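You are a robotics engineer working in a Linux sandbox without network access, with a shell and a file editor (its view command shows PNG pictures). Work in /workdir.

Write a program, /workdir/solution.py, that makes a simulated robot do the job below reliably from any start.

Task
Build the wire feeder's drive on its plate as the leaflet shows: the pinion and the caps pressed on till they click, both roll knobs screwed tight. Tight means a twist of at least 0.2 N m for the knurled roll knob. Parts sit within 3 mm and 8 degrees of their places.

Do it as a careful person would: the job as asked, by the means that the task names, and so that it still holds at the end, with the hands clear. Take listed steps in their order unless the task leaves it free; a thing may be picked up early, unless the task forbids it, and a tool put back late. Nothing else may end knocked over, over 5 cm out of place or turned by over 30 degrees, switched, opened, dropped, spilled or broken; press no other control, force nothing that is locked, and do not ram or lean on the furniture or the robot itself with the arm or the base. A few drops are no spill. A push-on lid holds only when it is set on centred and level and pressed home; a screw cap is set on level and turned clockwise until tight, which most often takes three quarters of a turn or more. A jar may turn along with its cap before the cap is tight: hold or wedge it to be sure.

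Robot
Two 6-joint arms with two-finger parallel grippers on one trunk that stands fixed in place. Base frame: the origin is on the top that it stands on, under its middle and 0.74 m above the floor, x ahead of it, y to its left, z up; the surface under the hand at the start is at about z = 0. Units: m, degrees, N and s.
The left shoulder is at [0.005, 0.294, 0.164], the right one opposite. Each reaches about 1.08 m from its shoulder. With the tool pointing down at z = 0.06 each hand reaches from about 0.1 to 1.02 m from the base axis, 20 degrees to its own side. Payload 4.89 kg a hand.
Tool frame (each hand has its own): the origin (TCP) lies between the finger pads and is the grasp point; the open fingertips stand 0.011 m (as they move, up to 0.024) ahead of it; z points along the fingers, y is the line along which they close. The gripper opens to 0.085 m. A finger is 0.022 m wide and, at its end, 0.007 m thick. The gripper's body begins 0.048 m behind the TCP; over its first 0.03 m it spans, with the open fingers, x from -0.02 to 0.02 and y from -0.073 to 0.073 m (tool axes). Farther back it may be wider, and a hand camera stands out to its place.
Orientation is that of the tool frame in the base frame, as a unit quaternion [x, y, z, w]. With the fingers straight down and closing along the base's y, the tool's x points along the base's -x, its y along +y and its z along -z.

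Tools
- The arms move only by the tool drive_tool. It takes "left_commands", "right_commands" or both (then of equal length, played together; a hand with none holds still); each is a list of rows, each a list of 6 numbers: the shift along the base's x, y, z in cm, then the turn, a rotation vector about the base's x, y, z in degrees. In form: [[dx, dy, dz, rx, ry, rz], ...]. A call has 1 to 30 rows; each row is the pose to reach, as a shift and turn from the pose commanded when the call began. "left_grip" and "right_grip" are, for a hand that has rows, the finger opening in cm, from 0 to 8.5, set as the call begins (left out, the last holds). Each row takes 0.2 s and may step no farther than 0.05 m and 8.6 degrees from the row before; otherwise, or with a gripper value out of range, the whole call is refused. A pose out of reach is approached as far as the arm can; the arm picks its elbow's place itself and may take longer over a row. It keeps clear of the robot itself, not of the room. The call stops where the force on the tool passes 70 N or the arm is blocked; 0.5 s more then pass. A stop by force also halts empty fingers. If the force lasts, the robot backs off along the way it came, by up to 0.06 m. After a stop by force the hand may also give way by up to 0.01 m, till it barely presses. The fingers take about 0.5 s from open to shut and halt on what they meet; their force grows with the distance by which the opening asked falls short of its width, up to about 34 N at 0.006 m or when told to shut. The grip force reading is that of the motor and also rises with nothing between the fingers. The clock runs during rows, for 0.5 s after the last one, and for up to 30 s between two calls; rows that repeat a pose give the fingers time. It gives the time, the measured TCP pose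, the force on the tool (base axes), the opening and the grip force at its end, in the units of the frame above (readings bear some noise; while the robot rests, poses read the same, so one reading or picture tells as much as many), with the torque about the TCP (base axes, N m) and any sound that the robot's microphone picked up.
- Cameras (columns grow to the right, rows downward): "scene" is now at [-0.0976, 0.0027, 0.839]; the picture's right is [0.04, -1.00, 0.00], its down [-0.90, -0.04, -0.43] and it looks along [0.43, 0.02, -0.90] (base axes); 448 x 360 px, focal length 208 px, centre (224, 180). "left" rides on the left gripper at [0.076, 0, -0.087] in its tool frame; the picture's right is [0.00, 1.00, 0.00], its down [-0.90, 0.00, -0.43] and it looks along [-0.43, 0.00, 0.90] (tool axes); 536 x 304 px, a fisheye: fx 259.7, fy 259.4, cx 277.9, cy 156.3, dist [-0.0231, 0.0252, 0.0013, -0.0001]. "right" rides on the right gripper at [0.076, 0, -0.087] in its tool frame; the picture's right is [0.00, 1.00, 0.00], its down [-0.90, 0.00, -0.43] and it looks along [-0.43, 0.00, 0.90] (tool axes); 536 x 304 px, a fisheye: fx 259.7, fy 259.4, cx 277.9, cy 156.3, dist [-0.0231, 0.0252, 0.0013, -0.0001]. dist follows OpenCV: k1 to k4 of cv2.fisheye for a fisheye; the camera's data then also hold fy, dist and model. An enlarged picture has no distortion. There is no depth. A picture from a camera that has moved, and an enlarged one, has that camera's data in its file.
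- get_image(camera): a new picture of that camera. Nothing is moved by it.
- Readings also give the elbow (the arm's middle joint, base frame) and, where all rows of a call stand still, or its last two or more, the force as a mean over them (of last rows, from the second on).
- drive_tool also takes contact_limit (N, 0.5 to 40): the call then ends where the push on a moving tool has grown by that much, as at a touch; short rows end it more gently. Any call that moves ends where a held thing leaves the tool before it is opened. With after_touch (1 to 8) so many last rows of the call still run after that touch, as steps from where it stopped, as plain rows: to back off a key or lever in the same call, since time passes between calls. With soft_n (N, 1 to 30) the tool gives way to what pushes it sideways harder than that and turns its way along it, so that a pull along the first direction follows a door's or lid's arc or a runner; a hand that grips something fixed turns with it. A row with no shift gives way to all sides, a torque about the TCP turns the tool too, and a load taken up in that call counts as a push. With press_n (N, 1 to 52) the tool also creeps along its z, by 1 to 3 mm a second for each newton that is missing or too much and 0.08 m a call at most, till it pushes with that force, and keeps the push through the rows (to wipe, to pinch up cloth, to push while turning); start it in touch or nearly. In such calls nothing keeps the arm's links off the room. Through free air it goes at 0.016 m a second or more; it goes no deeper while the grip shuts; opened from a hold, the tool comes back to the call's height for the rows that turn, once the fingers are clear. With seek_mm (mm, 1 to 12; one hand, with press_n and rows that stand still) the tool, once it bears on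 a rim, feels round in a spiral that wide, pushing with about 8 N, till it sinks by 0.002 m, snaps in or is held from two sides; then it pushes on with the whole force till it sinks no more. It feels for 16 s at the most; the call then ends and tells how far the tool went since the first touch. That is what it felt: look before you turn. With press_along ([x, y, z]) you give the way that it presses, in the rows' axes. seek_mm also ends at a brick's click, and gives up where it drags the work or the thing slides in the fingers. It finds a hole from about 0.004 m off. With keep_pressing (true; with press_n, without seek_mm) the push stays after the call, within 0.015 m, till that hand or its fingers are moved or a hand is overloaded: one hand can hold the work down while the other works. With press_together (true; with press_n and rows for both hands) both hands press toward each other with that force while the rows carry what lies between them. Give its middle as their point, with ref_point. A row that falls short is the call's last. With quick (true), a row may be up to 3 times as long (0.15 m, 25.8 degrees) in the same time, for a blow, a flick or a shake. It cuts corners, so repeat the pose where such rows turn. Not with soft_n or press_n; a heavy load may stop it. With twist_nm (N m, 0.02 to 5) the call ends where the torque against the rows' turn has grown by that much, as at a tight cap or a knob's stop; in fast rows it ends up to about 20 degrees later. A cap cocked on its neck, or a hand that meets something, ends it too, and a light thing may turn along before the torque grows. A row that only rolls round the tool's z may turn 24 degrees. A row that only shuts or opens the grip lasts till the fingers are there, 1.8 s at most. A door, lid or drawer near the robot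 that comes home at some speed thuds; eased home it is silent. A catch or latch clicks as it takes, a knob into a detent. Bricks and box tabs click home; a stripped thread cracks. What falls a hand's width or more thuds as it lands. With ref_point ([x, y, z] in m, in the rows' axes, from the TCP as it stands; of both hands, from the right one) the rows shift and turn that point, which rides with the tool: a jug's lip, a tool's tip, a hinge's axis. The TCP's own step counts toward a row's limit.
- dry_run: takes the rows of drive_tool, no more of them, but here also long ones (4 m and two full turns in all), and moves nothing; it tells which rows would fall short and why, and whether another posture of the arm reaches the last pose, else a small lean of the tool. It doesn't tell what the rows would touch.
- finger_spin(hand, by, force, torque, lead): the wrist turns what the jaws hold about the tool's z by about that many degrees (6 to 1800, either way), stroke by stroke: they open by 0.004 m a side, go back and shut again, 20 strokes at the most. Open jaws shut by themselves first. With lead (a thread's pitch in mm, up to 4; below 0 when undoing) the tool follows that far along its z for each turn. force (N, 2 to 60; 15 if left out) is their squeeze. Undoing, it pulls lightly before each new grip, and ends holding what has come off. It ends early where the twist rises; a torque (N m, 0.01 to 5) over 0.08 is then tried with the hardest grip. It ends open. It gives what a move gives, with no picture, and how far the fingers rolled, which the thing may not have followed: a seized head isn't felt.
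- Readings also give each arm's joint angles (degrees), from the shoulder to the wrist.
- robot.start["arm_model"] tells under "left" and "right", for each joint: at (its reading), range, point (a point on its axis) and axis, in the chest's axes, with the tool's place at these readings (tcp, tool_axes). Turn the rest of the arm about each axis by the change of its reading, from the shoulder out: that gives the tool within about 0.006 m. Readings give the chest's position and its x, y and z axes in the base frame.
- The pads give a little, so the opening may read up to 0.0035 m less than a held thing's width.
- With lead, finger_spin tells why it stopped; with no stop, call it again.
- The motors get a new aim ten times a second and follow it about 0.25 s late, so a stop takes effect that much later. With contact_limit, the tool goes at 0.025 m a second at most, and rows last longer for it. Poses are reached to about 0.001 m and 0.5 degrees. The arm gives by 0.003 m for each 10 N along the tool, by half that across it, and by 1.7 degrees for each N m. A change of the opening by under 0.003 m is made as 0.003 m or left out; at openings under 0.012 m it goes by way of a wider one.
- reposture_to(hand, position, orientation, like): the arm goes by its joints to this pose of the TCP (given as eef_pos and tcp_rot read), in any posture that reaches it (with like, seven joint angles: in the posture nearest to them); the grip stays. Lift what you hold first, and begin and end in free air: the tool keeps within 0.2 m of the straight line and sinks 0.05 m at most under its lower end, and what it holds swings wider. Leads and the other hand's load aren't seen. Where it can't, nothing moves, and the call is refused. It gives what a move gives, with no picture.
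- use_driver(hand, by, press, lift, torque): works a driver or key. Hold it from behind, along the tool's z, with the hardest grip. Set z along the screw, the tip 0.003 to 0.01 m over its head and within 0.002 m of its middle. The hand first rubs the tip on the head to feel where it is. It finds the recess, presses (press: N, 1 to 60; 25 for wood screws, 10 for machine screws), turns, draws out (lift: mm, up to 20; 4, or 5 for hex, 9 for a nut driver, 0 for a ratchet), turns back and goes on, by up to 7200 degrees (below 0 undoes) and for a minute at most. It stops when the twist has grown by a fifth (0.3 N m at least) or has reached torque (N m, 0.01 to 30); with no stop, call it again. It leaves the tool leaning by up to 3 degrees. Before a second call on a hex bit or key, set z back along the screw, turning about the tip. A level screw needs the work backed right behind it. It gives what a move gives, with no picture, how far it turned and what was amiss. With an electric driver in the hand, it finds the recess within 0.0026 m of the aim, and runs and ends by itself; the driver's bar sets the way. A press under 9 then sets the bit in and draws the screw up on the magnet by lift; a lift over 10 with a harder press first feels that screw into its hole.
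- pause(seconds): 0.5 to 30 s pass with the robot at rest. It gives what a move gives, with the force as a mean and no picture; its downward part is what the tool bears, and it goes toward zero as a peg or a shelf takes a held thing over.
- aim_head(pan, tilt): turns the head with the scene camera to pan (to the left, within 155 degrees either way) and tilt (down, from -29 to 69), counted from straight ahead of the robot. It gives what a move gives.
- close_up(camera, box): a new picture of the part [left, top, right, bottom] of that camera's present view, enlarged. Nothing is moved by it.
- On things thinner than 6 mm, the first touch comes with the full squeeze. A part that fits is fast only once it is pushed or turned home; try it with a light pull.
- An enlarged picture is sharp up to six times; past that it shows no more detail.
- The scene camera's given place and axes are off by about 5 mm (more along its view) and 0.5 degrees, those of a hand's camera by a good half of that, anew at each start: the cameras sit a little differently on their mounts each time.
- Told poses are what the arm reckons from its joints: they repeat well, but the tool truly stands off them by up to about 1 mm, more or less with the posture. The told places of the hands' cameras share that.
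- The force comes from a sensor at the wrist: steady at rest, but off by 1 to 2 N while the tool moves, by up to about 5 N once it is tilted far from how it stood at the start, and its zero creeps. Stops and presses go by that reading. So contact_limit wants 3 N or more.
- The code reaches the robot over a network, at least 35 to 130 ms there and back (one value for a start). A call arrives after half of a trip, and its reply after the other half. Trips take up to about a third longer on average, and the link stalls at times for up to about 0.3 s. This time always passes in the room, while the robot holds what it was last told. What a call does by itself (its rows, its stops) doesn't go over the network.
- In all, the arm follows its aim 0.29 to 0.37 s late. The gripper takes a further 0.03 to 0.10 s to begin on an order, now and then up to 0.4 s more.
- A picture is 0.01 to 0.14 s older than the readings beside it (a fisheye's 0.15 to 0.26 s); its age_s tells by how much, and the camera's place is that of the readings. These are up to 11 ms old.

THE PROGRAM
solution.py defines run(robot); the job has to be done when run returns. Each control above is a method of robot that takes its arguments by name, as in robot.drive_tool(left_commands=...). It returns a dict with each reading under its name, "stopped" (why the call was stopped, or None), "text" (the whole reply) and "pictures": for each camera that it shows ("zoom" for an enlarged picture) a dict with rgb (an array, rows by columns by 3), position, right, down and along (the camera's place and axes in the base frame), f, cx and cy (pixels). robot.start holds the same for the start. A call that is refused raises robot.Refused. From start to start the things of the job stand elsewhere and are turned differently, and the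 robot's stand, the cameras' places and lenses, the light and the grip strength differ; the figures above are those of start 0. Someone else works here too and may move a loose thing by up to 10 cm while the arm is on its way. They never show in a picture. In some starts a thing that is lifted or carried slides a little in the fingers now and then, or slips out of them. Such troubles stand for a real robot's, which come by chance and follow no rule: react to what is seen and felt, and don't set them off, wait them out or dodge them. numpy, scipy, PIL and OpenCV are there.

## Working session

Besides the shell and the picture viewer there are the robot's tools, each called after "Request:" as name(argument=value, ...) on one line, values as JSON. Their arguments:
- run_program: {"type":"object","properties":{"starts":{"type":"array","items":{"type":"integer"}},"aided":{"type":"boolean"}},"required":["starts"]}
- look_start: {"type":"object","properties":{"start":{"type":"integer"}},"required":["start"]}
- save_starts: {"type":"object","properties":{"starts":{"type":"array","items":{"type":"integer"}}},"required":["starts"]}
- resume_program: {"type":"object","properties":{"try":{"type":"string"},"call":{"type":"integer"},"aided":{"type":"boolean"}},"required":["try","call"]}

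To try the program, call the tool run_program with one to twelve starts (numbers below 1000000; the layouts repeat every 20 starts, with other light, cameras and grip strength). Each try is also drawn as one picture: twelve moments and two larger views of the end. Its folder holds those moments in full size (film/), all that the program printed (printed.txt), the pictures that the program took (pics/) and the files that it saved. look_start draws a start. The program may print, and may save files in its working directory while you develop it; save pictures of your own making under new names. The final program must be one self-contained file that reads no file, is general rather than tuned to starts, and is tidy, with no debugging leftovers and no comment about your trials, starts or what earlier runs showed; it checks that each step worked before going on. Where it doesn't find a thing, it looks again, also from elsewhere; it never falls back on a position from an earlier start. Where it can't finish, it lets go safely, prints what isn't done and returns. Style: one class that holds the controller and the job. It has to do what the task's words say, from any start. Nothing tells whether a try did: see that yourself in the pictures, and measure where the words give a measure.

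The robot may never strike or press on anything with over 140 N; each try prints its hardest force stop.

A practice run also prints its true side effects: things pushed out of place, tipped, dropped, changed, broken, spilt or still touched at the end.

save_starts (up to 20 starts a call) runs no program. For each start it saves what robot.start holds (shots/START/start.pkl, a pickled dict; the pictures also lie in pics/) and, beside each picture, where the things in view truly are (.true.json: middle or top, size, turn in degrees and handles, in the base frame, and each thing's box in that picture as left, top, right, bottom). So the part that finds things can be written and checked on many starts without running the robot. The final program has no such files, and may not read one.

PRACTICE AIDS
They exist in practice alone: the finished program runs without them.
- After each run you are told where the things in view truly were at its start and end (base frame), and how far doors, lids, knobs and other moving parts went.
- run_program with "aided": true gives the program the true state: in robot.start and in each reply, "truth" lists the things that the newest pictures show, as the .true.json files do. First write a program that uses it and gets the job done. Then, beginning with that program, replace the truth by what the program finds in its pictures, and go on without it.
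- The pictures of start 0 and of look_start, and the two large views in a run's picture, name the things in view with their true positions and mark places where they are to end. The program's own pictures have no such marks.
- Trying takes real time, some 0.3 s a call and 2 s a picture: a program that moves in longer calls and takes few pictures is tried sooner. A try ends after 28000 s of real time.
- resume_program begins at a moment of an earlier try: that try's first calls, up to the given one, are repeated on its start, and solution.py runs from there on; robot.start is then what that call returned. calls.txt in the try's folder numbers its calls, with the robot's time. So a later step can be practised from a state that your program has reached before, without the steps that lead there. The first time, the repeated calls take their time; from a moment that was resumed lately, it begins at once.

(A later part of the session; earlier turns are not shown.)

```bash
cd /workdir && ls -la . src old && wc -l geo.py src/*.py && cat build.py mkdev.py
```

```text
.:
total 244
drwxr-xr-x 10 agent agent  4096 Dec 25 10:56 .
drwxr-xr-x 22 root  root   4096 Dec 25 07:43 ..
drwxr-xr-x  2 agent agent  4096 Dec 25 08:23 __pycache__
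-rw-r--r--  1 agent agent   194 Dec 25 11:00 build.py
-rw-r--r--  1 agent agent  1424 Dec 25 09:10 data.py
-rw-r--r--  1 agent agent  4273 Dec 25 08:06 dev.py
-rw-r--r--  1 agent agent 16184 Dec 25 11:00 geo.py
-rw-r--r--  1 agent agent  1620 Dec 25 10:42 lib.py
-rw-r--r--  1 agent agent  2948 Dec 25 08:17 m_parts.py
-rw-r--r--  1 agent agent  1751 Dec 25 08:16 m_plate.py
-rw-r--r--  1 agent agent  1369 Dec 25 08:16 m_plate2.py
-rw-r--r--  1 agent agent 75741 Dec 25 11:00 main.py
-rw-r--r--  1 agent agent  3215 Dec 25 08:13 measure.py
-rw-r--r--  1 agent agent   269 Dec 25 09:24 mkdev.py
drwxr-xr-x  3 agent agent  4096 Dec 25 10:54 old
drwxr-xr-x  2 agent agent  4096 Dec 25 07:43 pics
drwxr-xr-x 34 agent agent  4096 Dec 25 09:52 runs
-rw-r--r--  1 agent agent  1086 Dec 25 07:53 sheet.py
drwxr-xr-x 22 agent agent  4096 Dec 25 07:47 shots
-rw-r--r--  1 agent agent 67129 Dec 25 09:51 solution.py
drwxr-xr-x  2 agent agent  4096 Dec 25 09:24 src
drwxr-xr-x  3 agent agent  4096 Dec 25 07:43 start0
drwxr-xr-x  2 agent agent  4096 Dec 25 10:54 tmp

old:
total 92
drwxr-xr-x  3 agent agent  4096 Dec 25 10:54 .
drwxr-xr-x 10 agent agent  4096 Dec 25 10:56 ..
-rw-r--r--  1 agent agent 15667 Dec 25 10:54 geo.py
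-rw-r--r--  1 agent agent 61902 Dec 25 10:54 main.py
drwxr-xr-x  2 agent agent  4096 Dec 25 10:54 src

src:
total 80
drwxr-xr-x  2 agent agent  4096 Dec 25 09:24 .
drwxr-xr-x 10 agent agent  4096 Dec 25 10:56 ..
-rw-r--r--  1 agent agent 38585 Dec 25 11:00 control.py
-rw-r--r--  1 agent agent 11361 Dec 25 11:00 models.py
-rw-r--r--  1 agent agent  5205 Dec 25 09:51 trace.py
-rw-r--r--  1 agent agent  9611 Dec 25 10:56 vision.py
  343 geo.py
  737 src/control.py
  192 src/models.py
   80 src/trace.py
  177 src/vision.py
 1529 total
import sys
parts=[open('/workdir/geo.py').read()]+[open(f'/workdir/src/{n}.py').read() for n in sys.argv[1:] or ('models','vision','control')]
open('/workdir/main.py','w').write(''.join(parts))
import sys,subprocess
subprocess.run('python build.py models vision control',shell=True)
a=dict(x.split('=') for x in sys.argv[1:])
open('solution.py','w').write(open('main.py').read()+open('src/trace.py').read()+'RESUME=%r\nLAST=%s\n'%(a.get('resume'),a.get('last')))
```

```bash
cd /workdir && cat geo.py
```

```text
from contextlib import suppress
from functools import lru_cache
from itertools import product
from types import SimpleNamespace as Record

import cv2
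import numpy as np
from scipy.spatial.transform import Rotation

MM = 0.001


def pose(position=(0, 0, 0), rotation=None):
    matrix = np.eye(4)
    matrix[:3, 3] = position
    if rotation is not None:
        matrix[:3, :3] = rotation
    return matrix


def turn(axis, degrees):
    return cv2.Rodrigues(np.eye(3)["xyz".index(axis)] * np.radians(degrees))[0]


def flat(x, y, z, yaw=0.0):
    return pose((x, y, z), turn("z", yaw))


def yaw_of(frame):
    return np.degrees(np.arctan2(frame[1, 0], frame[0, 0]))


def moved(frame, points):
    return np.asarray(points, float) @ frame[:3, :3].T + frame[:3, 3]


def inverse(frame):
    return pose(-frame[:3, :3].T @ frame[:3, 3], frame[:3, :3].T)


def spun(frame, yaws, about=(0, 0, 0)):
    """The frame, turned by each yaw round the vertical through one of its points."""
    pivot = moved(frame, about)
    return [flat(*pivot, yaw) @ pose(-pivot) @ frame for yaw in yaws]


def nudged(frame, step):
    """The frame after a shift (m) and a turn (rad), both in its own axes."""
    return frame @ pose(step[:3], cv2.Rodrigues(step[3:])[0])


def unit(vectors):
    return vectors / (np.linalg.norm(vectors, axis=-1, keepdims=True) + 1e-12)


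def loft(*rings):
    """A convex solid through parallel rings of corners (mm), with its faces and edges."""
    rings = np.array(rings, float) * MM
    corners, ahead = rings.reshape(-1, 3), np.roll(rings, -1, 1)
    middle = corners.mean(0)
    sides = unit(np.cross((ahead - rings)[1:], np.diff(rings, axis=0)))
    sides *= np.sign(np.sum(sides * (rings[:-1] - middle), 2, keepdims=True))
    cap = np.broadcast_to(unit(rings[-1].mean(0) - rings[0].mean(0)), rings[:1].shape)
    bands = np.concatenate([-cap, sides, cap])
    edges = np.concatenate([np.stack([rings[:-1], rings[1:], sides, np.roll(sides, 1, 1)], 2),
                            np.stack([rings, ahead, bands[:-1], bands[1:]], 2)]).reshape(-1, 4, 3)
    normals = np.vstack([sides.reshape(-1, 3), -cap[0, 0], cap[0, 0]])
    return [Record(edges=edges, normals=normals, offsets=(corners @ normals.T).max(0), corners=corners,
                   middle=middle, radius=np.linalg.norm(corners - middle, axis=1).max())]


def ring(centre, radius, axis=2, count=36):
    angles = np.arange(count) * 2 * np.pi / count
    circle = np.stack([np.cos(angles), np.sin(angles), 0 * angles], 1) * radius
    return np.roll(circle, axis + 1, 1) + centre


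def post(x, y, *profile):
    """An upright solid of revolution through (height, radius) pairs."""
    return loft(*[ring((x, y, z), radius, count=36 if profile[0][1] > 7 else 20) for z, radius in profile])


def rod(axis, height, *profile):
    """A lying solid of revolution along x or y through (place, radius) pairs."""
    return loft(*[ring(np.eye(3)[axis] * place + (0, 0, height), radius, axis, 20) for place, radius in profile])


def rectangle(x0, x1, y0, y1, z, inset=0.0):
    return [(x0 + inset, y0 + inset, z), (x1 - inset, y0 + inset, z), (x1 - inset, y1 - inset, z),
            (x0 + inset, y1 - inset, z)]


def block(x0, x1, y0, y1, z0, z1):
    return loft(rectangle(x0, x1, y0, y1, z0), rectangle(x0, x1, y0, y1, z1))


def bores(radius, *centres, axis=2):
    """The rims of holes: edges without a solid."""
    rims = [ring(centre, radius, axis, 24) * MM for centre in centres]
    out = np.broadcast_to(np.eye(3)[axis], rims[0].shape)
    return [Record(edges=np.stack([rim, np.roll(rim, -1, 0), out, -out], 1), normals=None) for rim in rims]


def toothed(foot, top, radius, depth, teeth):
    """A wheel as the wavy outlines of its faces round a core that hides what lies behind it."""
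    angles = np.arange(teeth * 6) * np.pi / (3 * teeth)
    reach = (radius + depth / 2 * np.cos(teeth * angles)) * MM
    pieces = post(0, 0, (foot, radius - depth / 2), (top, radius - depth / 2))
    pieces[0].edges = pieces[0].edges[:0]
    for z, sign in ((top, 1.0), (foot, -1.0)):
        rim = np.stack([reach * np.cos(angles), reach * np.sin(angles), 0 * angles + z * MM], 1)
        faces = np.broadcast_to((0, 0, sign), rim.shape), unit(rim * (1, 1, 0))
        pieces.append(Record(edges=np.stack([rim, np.roll(rim, -1, 0), *faces], 1), normals=None))
    return pieces


def shape(pieces, spacing):
    """Solids plus points sampled along all their edges."""
    edges = np.concatenate([piece.edges for piece in pieces])
    span = edges[:, 1] - edges[:, 0]
    lengths = np.linalg.norm(span, axis=1) / (spacing * MM)
    counts = np.maximum(1, np.round(lengths)).astype(int)
    index = np.repeat(np.arange(len(edges)), counts)
    share = np.concatenate([(np.arange(n) + 0.5) / n for n in counts])
    faces = edges[index, 2:]
    return Record(solids=[piece for piece in pieces if piece.normals is not None],
                  points=edges[index, 0] + span[index] * share[:, None], tangents=unit(span[index]), faces=faces,
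                  lengths=(lengths / counts)[index], crease=np.sum(faces[:, 0] * faces[:, 1], 1) < 0.8)


def hidden(points, eye, bodies, margin=-0.25 * MM):
    """Which points are hidden from the eye by the (shape, pose) bodies."""
    result = np.zeros(len(points), bool)
    for body, frame in bodies:
        back = inverse(frame)
        start, end = moved(back, points), moved(back, eye)
        ray = end - start
        length2 = np.sum(ray * ray, 1)
        for solid in body.solids:
            share = np.clip(np.sum((solid.middle - start) * ray, 1) / length2, 0, 1)
            gap = np.linalg.norm(start + ray * share[:, None] - solid.middle, axis=1)
            near = np.flatnonzero((gap < solid.radius + margin) & ~result)
            if len(near):
                room = solid.offsets + margin - start[near] @ solid.normals.T
                rate = ray[near] @ solid.normals.T
                crossing = room / np.where(np.abs(rate) < 1e-12, 1e-12, rate)
                enters = np.where(rate <= -1e-12, crossing, 0).max(1)
                leaves = np.where(rate > -1e-12, crossing, 1).min(1)
                result[near] = enters < leaves
    return result


def view_of(picture):
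    frame = pose(picture["position"], np.array([picture["right"], picture["down"], picture["along"]]).T)
    frame[:3, :3] = Rotation.from_matrix(frame[:3, :3]).as_matrix()
    lens = np.array(picture["dist"]) if picture.get("model") == "fisheye" else None
    return Record(frame=frame, focal=np.array([picture["f"], picture.get("fy", picture["f"])]),
                  centre=np.array([picture["cx"], picture["cy"]]) - 0.5, lens=lens,
                  rgb=np.asarray(picture["rgb"]), robot=[], cache={})


def pixels(view, points, frame=None):
    local = moved(inverse(view.frame if frame is None else frame), points)
    plane = local[..., :2] / np.maximum(local[..., 2:], 1e-3)
    if view.lens is not None:
        radius = np.linalg.norm(plane, axis=-1, keepdims=True) + 1e-12
        angle = np.arctan(radius)
        plane = plane / radius * angle * np.polyval(np.r_[view.lens[::-1], 1], angle ** 2)
    return plane * view.focal + view.centre


def landing(view, places, height):
    """Where the rays through these pixels of an enlarged picture reach that height."""
    plane = (places - view.centre) / view.focal
    rays = np.concatenate([plane, np.ones_like(plane[..., :1])], -1) @ view.frame[:3, :3].T
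    return view.frame[:3, 3] + rays * (height - view.frame[2, 3]) / np.minimum(rays[..., 2:], -1e-3)


def coarser(view, point, size):
    """The view, shrunk till a pixel covers that size (m) at the point."""
    factor = min(1.0, pixel_size(view, point) / size)
    rgb = cv2.resize(view.rgb, None, fx=factor, fy=factor, interpolation=cv2.INTER_AREA)
    return Record(frame=view.frame, focal=view.focal * factor, centre=(view.centre + 0.5) * factor - 0.5, lens=None,
                  rgb=rgb, robot=view.robot, cache={})


def silhouette(view, bodies):
    mask = np.zeros(view.rgb.shape[:2], np.uint8)
    for body, frame in bodies:
        for solid in body.solids:
            corners = moved(frame, solid.corners)
            if moved(inverse(view.frame), corners)[:, 2].min() > 0.005:
                cv2.fillConvexPoly(mask, cv2.convexHull(np.round(pixels(view, corners) * 4).astype(np.int32)), 1, shift=2)
    return mask > 0


def inside(view, places, border=3):
    height, width = view.rgb.shape[:2]
    return np.all((places > border) & (places < (width - 1 - border, height - 1 - border)), -1)


def sample(image, places):
    places = np.ascontiguousarray(places, np.float32)
    return cv2.remap(image, places, None, cv2.INTER_LINEAR, borderMode=cv2.BORDER_REPLICATE)


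def toned(view, blur):
    """The picture, blurred, on a scale on which dark and bright edges count alike."""
    if blur not in view.cache:
        view.cache[blur] = cv2.GaussianBlur(np.log(view.rgb.astype(np.float32) + 25), (0, 0), blur)
    return view.cache[blur]


def contour(view, body, frame, others=()):
    """Indices of the body's edge points that the view should show, evenly spread in the picture."""
    eye = view.frame[:3, 3]
    sight = unit(moved(inverse(frame), eye) - body.points)
    facing = np.einsum("nkj,nj->nk", body.faces, sight) > 0
    index = np.flatnonzero((facing[:, 0] != facing[:, 1]) | (body.crease & facing[:, 0]))
    lengths = body.lengths[index] * np.sqrt(1.001 - np.sum(body.tangents[index] * sight[index], 1) ** 2)
    index = index[np.diff(np.floor(np.cumsum(lengths)), prepend=0) > 0]
    index = index[inside(view, pixels(view, moved(frame, body.points[index])))]
    index = index[~hidden(moved(frame, body.points[index]), eye, [(body, frame)])]
    return index[~hidden(moved(frame, body.points[index]), eye, [*others, *view.robot], 0.8 * MM)]


def edge_axes(view, body, frame, index):
    """Pixels of edge points, with the edge's direction and normal in the picture."""
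    places = pixels(view, moved(frame, body.points[index]))
    along = unit(pixels(view, moved(frame, body.points[index] + body.tangents[index] * 0.1 * MM)) - places)
    return places, along, along[:, ::-1] * (1, -1)


def pixel_size(view, point):
    return np.linalg.norm(point - view.frame[:3, 3]) / view.focal[0]


def find_edges(view, body, frame, reach, others=()):
    """For each visible edge point, the best picture edge within reach (m) across it."""
    index = contour(view, body, frame, others)
    if len(index) < 4:
        return None
    places, along, across = edge_axes(view, body, frame, index)
    size = pixel_size(view, moved(frame, body.points[index].mean(0)))
    half = int(max(3, np.ceil(reach / size)))
    steps, taps = np.arange(-half - 1, half + 2), np.linspace(-1, 1, 5) * max(1.0, 0.7 * MM / size)
    grid = places[:, None] + across[:, None] * steps[:, None]
    profile = np.mean([sample(toned(view, 1.0), grid + along[:, None] * tap) for tap in taps], 0)
    slope = np.linalg.norm(profile[:, 2:] - profile[:, :-2], axis=2)
    peak = (slope[:, 1:-1] >= slope[:, 2:]) & (slope[:, 1:-1] > slope[:, :-2])
    merit = np.sqrt(slope[:, 1:-1]) * peak * np.exp(-0.5 * (steps[2:-2] / (0.7 * half)) ** 2)
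    best, rows = merit.argmax(1) + 1, np.arange(len(index))
    before, top, after = (slope[rows, best + k] for k in (-1, 0, 1))
    offset = steps[best + 1] + np.clip(0.5 * (before - after) / (before - 2 * top + after - 1e-9), -1, 1)
    weight = top ** 2 / (top ** 2 + 0.06 ** 2) * (merit.max(1) > 0)
    return Record(view=view, index=index, points=body.points[index], across=across, weight=weight, size=size,
                  found=places + across * offset[:, None])


def misfit(match, frame, camera=None):
    """How far (m) the model's edges lie from the matched picture edges."""
    places = pixels(match.view, moved(frame, match.points), camera)
    return np.sum((places - match.found) * match.across, 1) * match.size


def solve(residuals, weights, start, spread, noise):
    """Robust least squares that keeps each unknown within about its spread of zero."""
    values, spread = np.array(start, float), np.asarray(spread, float)
    base = residuals(values)
    slopes = np.stack([(residuals(values + 1e-6 * row) - base) / 1e-6 for row in np.eye(len(values))], 1) * spread
    change = np.zeros(len(values))
    for widen in (4, 3, 2, 1.5, 1, 1, 1, 1):
        error = base + slopes @ change
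        gain = weights / (1 + (error / (noise * widen)) ** 2) ** 2 / (4 * noise) ** 2
        normal = slopes.T @ (slopes * gain[:, None]) + np.eye(len(values))
        change -= np.linalg.solve(normal, slopes.T @ (gain * error) + values / spread + change)
    return values + change * spread


def edge_field(view, blur):
    """Per pixel, the edge direction as a doubled angle, of length near 1 where there is a clear edge."""
    if ("field", blur) not in view.cache:
        image = toned(view, blur)
        gx, gy = (cv2.Sobel(image, cv2.CV_32F, *order) * blur / 8 for order in ((1, 0), (0, 1)))
        xx, yy, xy = (gx * gx).sum(2), (gy * gy).sum(2), (gx * gy).sum(2)
        view.cache["field", blur] = np.dstack([xx - yy, 2 * xy]) / (xx + yy + 0.03 ** 2)[..., None]
    return view.cache["field", blur]


def agreement(view, blur, places, across):
    field = sample(edge_field(view, blur), places)
    return field[..., 0] * (across[:, 0] ** 2 - across[:, 1] ** 2) + field[..., 1] * 2 * across[:, 0] * across[:, 1]


def search(view, body, trials, reach, step, others=(), axes=np.eye(3)[:2]):
    """The pose, among the trial poses shifted along the axes within reach, whose edges agree best with the picture."""
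    blur = float(np.clip(round(0.6 * step / pixel_size(view, trials[0][:3, 3])), 1, 8))
    line = np.arange(-round(reach / step), round(reach / step) + 1) * step
    shifts = np.stack(np.meshgrid(*[line] * len(axes)), -1).reshape(-1, len(axes))
    shifts = shifts[np.linalg.norm(shifts, axis=1) <= reach + step / 2]
    best, best_score = trials[0], 0.0
    for trial in trials:
        index = contour(view, body, trial, others)
        if len(index) < 16:
            continue
        index = index[np.linspace(0, len(index) - 1, min(len(index), 300)).astype(int)]
        places, _, across = edge_axes(view, body, trial, index)
        points = moved(trial, body.points[index])
        slopes = np.array([pixels(view, points + axis * MM) - places for axis in axes]) / MM
        scores = agreement(view, blur, places + np.tensordot(shifts, slopes, 1), across).mean(1)
        if scores.max() > best_score:
            best, best_score = pose(shifts[scores.argmax()] @ axes) @ trial, scores.max()
    return best, best_score


def fit(views, body, frame, spread, reaches, others=(), basis=None):
    """Refines a pose on the pictures' edges; spread (mm, degrees, in the basis) tells how far off it may be."""
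    basis = pose(frame[:3, 3]) if basis is None else basis
    relative = inverse(basis) @ frame
    spread, values = np.r_[np.array(spread[:3]) * MM, np.radians(spread[3:])] + 1e-7, np.zeros(6)

    def residuals(step):
        return np.concatenate([misfit(match, nudged(basis, step) @ relative) for match in matches])

    for reach in reaches:
        matches = [find_edges(view, body, nudged(basis, values) @ relative, reach * MM, others) for view in views]
        if not all(matches):
            return frame, 0.0
        weights, size = np.concatenate([match.weight for match in matches]), matches[0].size
        values = solve(residuals, weights, values, spread, max(0.2 * reach * MM, 0.15 * MM, 0.5 * size))
    close = np.abs(residuals(values)) < max(0.45 * MM, 0.8 * size)
    return nudged(basis, values) @ relative, float(np.mean(close * weights))


def distance(points, bodies, least=0.02):
    """A lower bound, up to least, on the distance from the points to the bodies; below zero where they cut in."""
    for body, frame in bodies:
        local = moved(inverse(frame), points)
        for solid in body.solids:
            near = local[np.linalg.norm(local - solid.middle, axis=1) < solid.radius + least]
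            if len(near):
                least = min(least, (near @ solid.normals.T - solid.offsets).max(1).min())
    return least
```

```bash
cd /workdir && cat src/models.py
```

```text
def pocket(x, y, half_x, half_y):
    wall = [(0, 0), (3.05, 0), (3.05, 5), (1.45, 5), (0, 2.5)]
    pieces = []
    for side in (1, -1):
        pieces += loft(*[[(x + side * (half_x + out), y + end * (half_y + 3.05), z) for out, z in wall]
                         for end in (1, -1)])
        pieces += loft(*[[(x + end * half_x, y + side * (half_y + out), z) for out, z in wall] for end in (1, -1)])
    return pieces


def pin(x, y, foot, top, radius, lead, tip):
    return post(x, y, (foot, radius), (top - lead, radius), (top, tip))


def plate_shape():
    rounding = ((-10, 1.5), (-9.55, 0.45), (-8.5, 0), (-1.5, 0), (-0.45, 0.45), (0, 1.5))
    pieces = loft(*[rectangle(-101.1, 101.1, -80.9, 80.9, z, inset) for z, inset in rounding])
    pieces += pin(0, MOTOR_Y, 0, 19.9, 4.95, 2.3, 3.5) + pocket(0, WIRE_Y, 14.25, 6.3)
    for side in (1, -1):
        pieces += pin(side * SHAFT[0], SHAFT[1], 0, 24.2, 4.95, 2.5, 4)
        pieces += pin(side * SHAFT[0], SHAFT[1], 24.2, 32.35, 4, 1.75, 2.95)
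        pieces += pin(side * PIVOT[0], PIVOT[1], 0, 32.85, 4.95, 2.3, 3.5)
        pieces += pin(side * STOP[0], STOP[1], 0, 11.95, 2.97, 1.6, 1.95)
        pieces += pocket(side * GUIDE_X, WIRE_Y, 11.28, 8.28)
        pieces += pocket(side * TENSIONER[0], TENSIONER[1], 9.3, 12.25)
    return shape(pieces, 2.0)


def disc(radius, foot, top, hole):
    return post(0, 0, (foot, radius), (top, radius)) + bores(hole, (0, 0, top), (0, 0, foot))


def cap(radius, hole):
    return post(0, 0, (0, radius), (11.8, radius), (13.2, 0.6 * radius), (14, 0.15 * radius)) + bores(hole, (0, 0, 0))


def nosed_guide():
    return (block(-10.75, 10.75, -7.8, 7.8, 0, 25.8) + rod(0, 17, (10.75, 4.9), (15, 4.9), (26, 2.2))
            + bores(1.5, (-10.75, 0, 17), axis=0))


def tensioner():
    return (block(-8.7, 8.7, -11.75, 11.75, 0, 23.75) + rod(1, 12.7, (-24, 4.6), (-11.75, 4.6))
            + rod(1, 12.7, (11.75, 3.5), (16.5, 3.5)) + rod(1, 12.7, (17.2, 10), (29.2, 10)))


def lever(side):
    """A pressure arm, with its origin under the roll's axle."""
    pieces = post(0, 0, (0, 11.4), (10, 11.4)) + pin(0, 0, 10, 32.85, 4, 2.3, 2.8)
    for centre, top, hole in ((PIVOT, 23.25, 5.27), (STOP, 19.2, 3.87)):
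        end = np.subtract(centre, AXLE) * (side, 1)
        across = unit(end)[::-1] * (7.35, -7.35)
        pieces += post(*end, (0, 9.9), (top, 9.9)) + bores(hole, (*end, top), (*end, 0))
        pieces += loft(*[[(*corner, z) for corner in (across, end + across, end - across, -across)] for z in (0, 8.95)])
    return pieces


def lever_grips(side):
    pivot, stop = (np.subtract(centre, AXLE) * (side, 1) for centre in (PIVOT, STOP))
    return [grip(8, 14, (0, 0, 22)), grip(20, 11.5, (*pivot, 15)), grip(20, 10.5, (*stop, 13))]


def grip(width, tips, centre, closing=None):
    """Where to hold a part (mm): its width there, the fingertips' height, and for flat sides the closing line."""
    return Record(width=width * MM, tips=np.r_[centre[:2], tips] * MM, centre=np.array(centre) * MM, closing=closing)


def attitudes(step, symmetry, steepest):
    """Ways in which a fallen part may lie, about step degrees apart, whatever its yaw."""
    return [turn("y", tilt) @ turn("z", roll) for tilt in np.linspace(0, steepest, round(90 / step) * steepest // 90 + 1)
            for roll in np.arange(0, symmetry or 1, 90 / max(0.25, round(90 * np.sin(np.radians(tilt)) / step)))]


def kind(name, pieces, palette, spot, grips, symmetry=None, fastening=None, detail=None, teeth=1, two_faced=False):
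    """A kind of part.

    palette gives the least share of its colours in a picture, and spot (mm) the middle and radius of the first one.
    symmetry is the turn after which it is the same, None for a round one; detail is its shape with the teeth.
    """
    body = shape(pieces, 1.2)
    corners = np.vstack([solid.corners for solid in body.solids])
    middle = (corners.min(0) + corners.max(0)) / 2
    radius = np.linalg.norm(corners - middle, axis=1).max()
    step = min(18, 0.7 / radius)
    return Record(name=name, body=body, looks=[body] + ([shape(detail, 1.2)] if detail else []), teeth=teeth,
                  palette=palette, spot=np.array(spot[:3]) * MM, spot_radius=spot[3] * MM, grips=grips,
                  symmetry=symmetry, fastening=fastening, corners=corners, middle=middle, radius=radius, step=step,
                  attitudes=attitudes(step, symmetry, 90 if two_faced else 180))


def seat(part, x, y, z, entry, yaw=0):
    """A part's place on the plate; entry is how high above it the part first meets its pin or pocket (mm)."""
    where = "" if x == 0 or part.name.split()[0] in ("left", "right", "inlet", "outlet") else "left " if x < 0 else "right "
    return Record(kind=part, name=where + part.name, frame=flat(x * MM, y * MM, z * MM, yaw), entry=entry * MM)


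def tip_reach(opening):
    """How far the fingertips stand ahead of the TCP at this opening."""
    return np.sqrt(0.0575 ** 2 - (opening / 2 - 0.0057) ** 2) - 0.033


@lru_cache(None)
def hand_shape(opening_mm):
    """The hand in the tool frame; its hull is a cloud of points that takes in the camera too."""
    half, tip = opening_mm / 2, tip_reach(opening_mm * MM) / MM
    fingers, rest = [], []
    for side in (1, -1):
        for x, inner, outer, low, high in ((11.2, 0, 7.5, 0, 38), (11.2, 7, 13.5, 5.5, 42)):
            fingers += block(-x, x, side * (half + inner), side * (half + outer), tip - high, tip - low)
        fingers += loft(rectangle(-15, 15, side * (half + 1), side * (half + 15), tip - 38),
                        rectangle(-16, 16, side * (half + 1), side * (half + 32), tip - 45))
        rest += loft(rectangle(-16, 16, side * (half + 1), side * (half + 32), tip - 45),
                     rectangle(-20, 20, side * 5, side * 71, tip - 85))
        rest += block(-20, 20, 0, side * 71, -100, tip - 85)
    rest += loft(*[ring((0, 0, z), 43, count=12) for z in (-200, -100)]) + block(-55, -28, -17, 17, -125, -84)
    hand = shape(fingers + rest, 50)
    hand.hull = np.vstack([shape(fingers, 2.5).points, shape(rest + block(62, 99, -22, 22, -122, -84), 8).points])
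    return hand


def upper_arm_shape(side, elbow):
    """An arm from its shoulder to its elbow (mm ahead and up), in a frame that turns with the first joint."""
    pieces = loft(ring((0, -side * 138, 164), 64), ring((elbow[0], -side * 138, elbow[1]), 64))
    for ahead, up in ((0, 164), elbow):
        pieces += loft(ring((ahead, side * 60, up), 68, 1), ring((ahead, -side * 212, up), 68, 1))
    return shape(pieces, 50)


BENCH = np.array([(0.04, -0.62), (0.68, 0.62)])

# The plate's frame (mm): origin in the middle of its top, x along the wire, y toward the leaflet.
PLATE_HEIGHT, ASSEMBLY_HEIGHT, PLATE_HALF = 66 * MM, 108 * MM, np.array([101.1, 80.9]) * MM
MOTOR_Y, WIRE_Y, GUIDE_X = -50.0, -8.37, 79.33
SHAFT, AXLE, PIVOT = (37.67, -28.2), (37.7, 11.4), (17.85, 43.15)
STOP, TENSIONER = (81.3, 25.35), (81.35, 61.1)
PLATE = plate_shape()
PLATE_STAND = shape(block(-97, 97, -77, 77, -66, -10) + block(-115, 115, 46, 66, -66, -59)
                    + block(-115, 115, -66, -46, -66, -59), 20)

TABLE = shape(block(-500, 1000, -900, 900, -50, -1.5), 500)
ARM_FOOT = shape(post(0, 0, (0, 80), (25, 80), (235, 66)), 50)
MAST = shape(post(25, 0, (0, 62), (40, 62)) + block(-20, 62, -28, 28, 0, 210), 20)
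LEAFLET = shape(loft(*[[(x, 0.5045 * along + 0.86 * back, 0.8634 * along - 0.5 * back)
                        for x, along in ((-211, 1), (211, 1), (211, 302), (-211, 302))] for back in (0, 3)]), 4)
LEAFLET_STAND = shape(loft(rectangle(-211, 211, 0, 300, 0), rectangle(-211, 211, 152, 300, 261)), 100)

# Logarithms of red and blue over green, less those of the table top.
HUES = {"table": (0, 0), "pale": (-0.04, 0.11), "black": (-0.04, 0.11), "brass": (0.2, -0.6), "yellow": (0.11, -1.1),
        "copper": (0.45, -0.32), "red": (0.8, 0.05), "green": (-0.5, -0.18), "blue": (-0.5, 0.75)}
LABEL = {colour: index for index, colour in enumerate(HUES)}

GUIDE_GRIPS = [grip(16, 12, (0, 0, 15), 90), grip(37, 10, (7.6, 0, 15), 0)]
HUB = post(0, 0, (10, 10.85), (21.65, 10.85)) + bores(5.3, (0, 0, 21.65), (0, 0, 0))
NECK = post(0, 0, (0, 8.6), (4.5, 8.6)) + bores(4.27, (0, 0, 17.8), (0, 0, 0))
PINION = kind("motor pinion", post(0, 0, (0, 23.2), (10, 23.2)) + HUB, {"brass": 0.08, "pale": 0}, (0, 0, 18, 10),
              [grip(22, 11.5, (0, 0, 17)), grip(47, 2.5, (0, 0, 5))], fastening="press",
              detail=toothed(0, 10, 23.2, 1.8, 36) + HUB, teeth=36)
GEAR = kind("roll gear", disc(19.7, 0, 10, 5.27), {"black": 0.6}, (0, 0, 7, 19), [grip(39, 2.5, (0, 0, 5))],
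            detail=toothed(0, 10, 19.7, 1.8, 30) + bores(5.27, (0, 0, 10), (0, 0, 0)), teeth=30, two_faced=True)
INLET = kind("inlet guide", nosed_guide(), {"pale": 0.6}, (2, 0, 14, 11), GUIDE_GRIPS, 360)
CENTRE = kind("centre guide", block(-13.6, 13.6, -5.8, 5.8, 0, 26.7) + bores(1.5, (-13.6, 0, 17), (13.6, 0, 17), axis=0),
              {"brass": 0.4}, (0, 0, 13, 10), [grip(12, 13, (0, 0, 15), 90), grip(28, 13, (0, 0, 15), 0)], 180)
OUTLET = kind("outlet guide", nosed_guide(), {"copper": 0.5}, (2, 0, 14, 11), GUIDE_GRIPS, 360)
LEFT_ARM = kind("left pressure arm", lever(-1), {"green": 0.5}, (-7, 14, 8, 24), lever_grips(-1), 360)
RIGHT_ARM = kind("right pressure arm", lever(1), {"green": 0.5}, (7, 14, 8, 24), lever_grips(1), 360)
SPRING = kind("spring tensioner", tensioner(), {"red": 0.12, "black": 0.2}, (0, 23, 13, 8),
              [grip(18, 9, (0, 0, 13), 0), grip(54, 6, (0, 3, 12.7), 90), grip(20, 6, (0, 23, 12.7), 0)], 360)
FEED_ROLL = kind("feed roll", disc(19.25, 0.4, 13.55, 5.27), {"pale": 0.6}, (0, 0, 10, 19),
                 [grip(38.5, 4, (0, 0, 7))], two_faced=True)
PRESSURE_ROLL = kind("pressure roll", disc(19, 0.3, 13.55, 4.27), {"brass": 0.25}, (0, 0, 8, 19),
                     [grip(38, 5.5, (0, 0, 7))], two_faced=True)
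KNOB = kind("roll knob", post(0, 0, (4.5, 13.1), (17.8, 13.1)) + NECK, {"black": 0.6}, (0, 0, 12, 13),
            [grip(27, 6.5, (0, 0, 11))], fastening="screw", detail=toothed(4.5, 17.8, 13.05, 1.2, 12) + NECK, teeth=12)
AXLE_CAP = kind("axle cap", cap(9.87, 4.3), {"yellow": 0.2, "brass": 0}, (0, 0, 8, 10), [grip(20, 2.5, (0, 0, 6))],
                fastening="press")
PIVOT_CAP = kind("pivot cap", cap(8.4, 5.2), {"blue": 0.5}, (0, 0, 8, 8), [grip(17, 2.5, (0, 0, 6))], fastening="press")
KINDS = [PINION, GEAR, INLET, CENTRE, OUTLET, LEFT_ARM, RIGHT_ARM, SPRING, FEED_ROLL, PRESSURE_ROLL, KNOB, AXLE_CAP,
         PIVOT_CAP]

# The leaflet's steps 2 to 11.
SEATS = [seat(PINION, 0, MOTOR_Y, 0, 20),
         *[seat(GEAR, side * SHAFT[0], SHAFT[1], 0, 32.4) for side in (-1, 1)],
         seat(OUTLET, GUIDE_X, WIRE_Y, 0, 5, 180), seat(CENTRE, 0, WIRE_Y, 0, 5), seat(INLET, -GUIDE_X, WIRE_Y, 0, 5),
         seat(LEFT_ARM, -AXLE[0], AXLE[1], 0, 33), seat(RIGHT_ARM, *AXLE, 0, 33),
         *[seat(SPRING, side * TENSIONER[0], TENSIONER[1], 0, 12) for side in (-1, 1)],
         *[seat(FEED_ROLL, side * SHAFT[0], SHAFT[1], 10, 22.4) for side in (-1, 1)],
         *[seat(PRESSURE_ROLL, side * AXLE[0], AXLE[1], 10, 23) for side in (-1, 1)],
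         *[seat(KNOB, side * SHAFT[0], SHAFT[1], 24, 8.4) for side in (-1, 1)],
         *[seat(AXLE_CAP, side * AXLE[0], AXLE[1], 24, 9) for side in (-1, 1)],
         *[seat(PIVOT_CAP, side * PIVOT[0], PIVOT[1], 24, 9) for side in (-1, 1)]]
```

```bash
cd /workdir && cat src/vision.py
```

```text
def colour_labels(view, bench):
    """For each pixel, the colour of HUES that it is nearest to, taking the bulk of the bench's pixels as table."""
    light = cv2.GaussianBlur(np.log(view.rgb.astype(np.float32) + 8), (0, 0), 0.8)
    light -= np.median(light[bench], 0)
    hue = light[..., (0, 2)] - light[..., 1:2]
    labels = np.linalg.norm(hue[..., None, :] - list(HUES.values()), axis=-1).argmin(-1)
    labels[(labels <= LABEL["pale"]) & (light.mean(2) < np.where(labels == LABEL["pale"], -0.45, -0.9))] = LABEL["black"]
    return labels


def grown(mask, by):
    return cv2.dilate(mask.astype(np.uint8), None, iterations=int(by)) > 0


def on_mask(view, mask, points):
    places = pixels(view, points)
    within = inside(view, places)
    columns, rows = np.round(places * within[:, None]).astype(int).T
    return within & mask[rows, columns]


def shown(view, free, part_kind, frame):
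    """The share of a part that falls on the free pixels of a view."""
    return on_mask(view, free, moved(frame, part_kind.body.points)).mean()


def colour_support(view, labels, free, part_kind, frame):
    """From 0 to 1, how well the colours in and round the part's outline suit its kind."""
    mask = silhouette(view, [(part_kind.body, frame)])
    inner, outer = labels[~grown(~mask, 1) & free], labels[grown(mask, 5) & ~grown(mask, 2) & free]
    if min(len(inner), len(outer)) < 10 or shown(view, free, part_kind, frame) < 0.75:
        return 0.0
    share = np.bincount(inner, minlength=len(HUES)) / len(inner)
    own = [LABEL[colour] for colour in part_kind.palette]
    foreign = sum(share[label] for label in range(LABEL["brass"], len(HUES)) if label not in own)
    spill = np.mean(outer == own[0]) * (1 if own[0] >= LABEL["brass"] else 0.4)
    enough = min(1, *((share[own] + 0.01) / (np.array(list(part_kind.palette.values())) + 0.01)))
    return enough * (1 - spill) * np.clip(1.4 - 2 * foreign, 0, 1)


def peaks(mask, radius):
    """The pixels round which a patch of about that radius (pixels) has much of the mask."""
    density = cv2.GaussianBlur(mask.astype(np.float32), (0, 0), 0.6 * radius)
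    rows, columns = np.nonzero((density == cv2.dilate(density, None, iterations=int(radius))) & (density > 0.14))
    return np.stack([columns, rows], 1)[np.argsort(-density[rows, columns])[:8]]


def middle_of(part):
    return moved(part.frame, part.kind.middle)


def standing(part):
    """Whether a part stands on the bench the right way up."""
    return part.frame[2, 2] > np.cos(np.radians(9)) and abs(part.frame[2, 3]) < 0.004


def clash(part, other):
    gap = np.linalg.norm(middle_of(part) - middle_of(other))
    if gap > part.kind.radius + other.kind.radius:
        return False
    return (gap < (0.024 if part.kind is other.kind else 0.012)
            or distance(moved(part.frame, part.kind.body.points), [(other.kind.body, other.frame)]) < -2.5 * MM)


def distinct(parts):
    """The parts, without those that stand where an earlier one does."""
    kept = []
    for part in parts:
        if not any(clash(part, other) for other in kept):
            kept.append(part)
    return kept


def trials_round(part_kind, frame, body, play):
    """Turns of a part that a fine search has to try: within its play (degrees) either way, or across one tooth."""
    if part_kind.symmetry:
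        return spun(frame, np.arange(-(play // 2), play // 2 + 1) * 2, part_kind.middle)
    return [frame @ flat(0, 0, 0, step * 72 / part_kind.teeth) for step in range(1 if body is part_kind.body else 5)]


def snapped(view, part_kind, frame, reach, play, others):
    """The pose near this one at which a part agrees best with the picture's edges, and how well it does."""
    return max((search(view, body, trials_round(part_kind, frame, body, play), reach, 0.0007, others)
                for body in part_kind.looks), key=lambda result: result[1])


def bench_pixels(view):
    """The pixels of an enlarged picture that look toward the bench, past the robot."""
    ground = landing(view, np.moveaxis(np.indices(view.rgb.shape[:2])[::-1], 0, -1), 0)
    on_bench = np.all((ground[..., :2] > BENCH[0]) & (ground[..., :2] < BENCH[1]), -1)
    return on_bench & ~grown(silhouette(view, view.robot), 1)


def sharp_pixels(view):
    return np.linalg.norm(edge_field(view, 1.0), axis=2) > 0.6


def spot_standing(view, labels, free, screens):
    """Guesses at the parts that stand on the bench."""
    size = pixel_size(view, landing(view, view.centre, 0))
    busy = free & grown(sharp_pixels(view), 0.007 / size)
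    for part_kind in KINDS:
        halves = np.array_split(np.arange(0, part_kind.symmetry or 1, min(15, 0.36 / part_kind.radius)),
                                4 if part_kind.symmetry else 1)
        for place in peaks(busy & (labels == LABEL[next(iter(part_kind.palette))]), part_kind.spot_radius / size):
            start = pose(landing(view, place, part_kind.spot[2]) - part_kind.spot)
            rough = [search(view, part_kind.body, spun(start, yaws, part_kind.spot), 0.004 + 0.6 * part_kind.spot_radius,
                            0.002, screens) for yaws in halves]
            for frame, score in rough:
                if score > max(0.15, 0.75 * max(score for _, score in rough)):
                    frame, score = snapped(view, part_kind, frame, 0.002, 6, screens)
                    yield Record(kind=part_kind, frame=frame,
                                 score=score * colour_support(view, labels, free, part_kind, frame))


def spot_fallen(view, labels, free, assembly, part_kind):
    """Guesses at parts of one kind that lie in any way, on the bench or on the assembly."""
    size, middle = pixel_size(view, landing(view, view.centre, 0)), part_kind.middle
    outlines = np.zeros_like(free)
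    for body, frame in assembly:
        columns, rows = np.round(pixels(view, moved(frame, body.points[contour(view, body, frame)]))).astype(int).T
        outlines[rows, columns] = True
    outlines, raised = grown(outlines, 2), silhouette(view, assembly)
    own = np.isin(labels, [LABEL[colour] for colour in part_kind.palette])
    unexplained = free & own & grown(sharp_pixels(view) & ~outlines & grown(own, 1), 0.003 / size)
    for place in peaks(unexplained, 0.8 * part_kind.radius / size)[:5]:
        centre = landing(view, place, 0.012 + raised[place[1], place[0]] * (PLATE_HEIGHT + 0.008))
        rough = [search(view, part_kind.body,
                        spun(pose(centre, attitude) @ pose(-middle), np.arange(0, 360, part_kind.step), middle),
                        0.004 + 0.45 * part_kind.radius, 0.0025) for attitude in part_kind.attitudes]
        for frame, _ in sorted(rough, key=lambda result: -result[1])[:10]:
            frame, _ = fit([view], part_kind.body, frame, (3, 3, 3, 8, 8, 8), (4, 3, 2, 1.5), (), pose(moved(frame, middle)))
            frame, score = snapped(view, part_kind, frame, 0.0007, 0, ())
            if score > 0.2:
                edges = moved(frame, part_kind.body.points[contour(view, part_kind.body, frame)])
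                support = (colour_support(view, labels, free, part_kind, frame)
                           * min(1.0, 3 * on_mask(view, ~outlines, edges).mean()))
                yield Record(kind=part_kind, frame=frame, score=score * support, support=support)


def triangulate(views, guess, obstacles):
    """Makes a guess from the first view fit the second one too, which gives its range."""
    part_kind, ray = guess.kind, unit(middle_of(guess) - views[0].frame[:3, 3])
    frame, _ = search(views[1], part_kind.body, [guess.frame], 0.035, 0.0015, obstacles, ray[None])
    frame, _ = fit(views, part_kind.body, frame, (3, 3, 3, 6, 6, 6), (3, 2, 1.2, 0.8), (), pose(moved(frame, part_kind.middle)))
    score = np.mean([snapped(view, part_kind, frame, 0.0007, 0, obstacles)[1] for view in views])
    cuts_in = distance(moved(frame, part_kind.body.points), obstacles) < -3 * MM
    return Record(kind=part_kind, frame=frame, score=0.0 if cuts_in else score * guess.support)


def locate(view, part_kind, frame, reach, spread, others=(), basis=None, axes=np.eye(3)[:2]):
    """The exact pose of a part that is within reach of this one along the axes, and how well it fits."""
    starts, body, play = [frame], part_kind.looks[-1], 1.5 * spread[5]
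    if reach > 2 * MM:
        starts.append(search(coarser(view, frame[:3, 3], 0.7 * MM), part_kind.body,
                             trials_round(part_kind, frame, part_kind.body, play), reach, 1.5 * MM, others, axes)[0])
    starts = [search(view, body, trials_round(part_kind, start, body, play), 2 * MM, 0.5 * MM, others, axes)[0]
              for start in starts]
    return max((fit([view], body, start, spread, (1.2, 0.8, 0.6), others, basis) for start in starts),
               key=lambda result: result[1])


def find_plate(view, reach):
    trials = spun(flat(0.33, 0, PLATE_HEIGHT, -90), np.arange(-36, 37, 3))
    frame, _ = search(view, PLATE, trials, reach, 2 * pixel_size(view, trials[0][:3, 3]))
    frame, _ = search(view, PLATE, spun(frame, np.arange(-3, 3.1)), 0.008, 0.001)
    return fit([view], PLATE, frame, (5, 5, 0, 0, 0, 2), (3, 2, 2))


def find_leaflet(view, plate):
    """The leaflet stands behind the plate and faces the same way, more or less."""
    trials = [trial for x in np.arange(-0.24, 0.25, 0.08)
              for trial in spun(plate @ flat(x, 0.19, -PLATE_HEIGHT), np.arange(-24, 25, 2))]
    frame, _ = search(view, LEAFLET, trials, 0.08, 0.004, [(PLATE_STAND, plate)])
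    return search(view, LEAFLET, spun(frame, np.arange(-2, 2.1, 0.5)), 0.012, 0.001, [(PLATE_STAND, plate)])[0]
```

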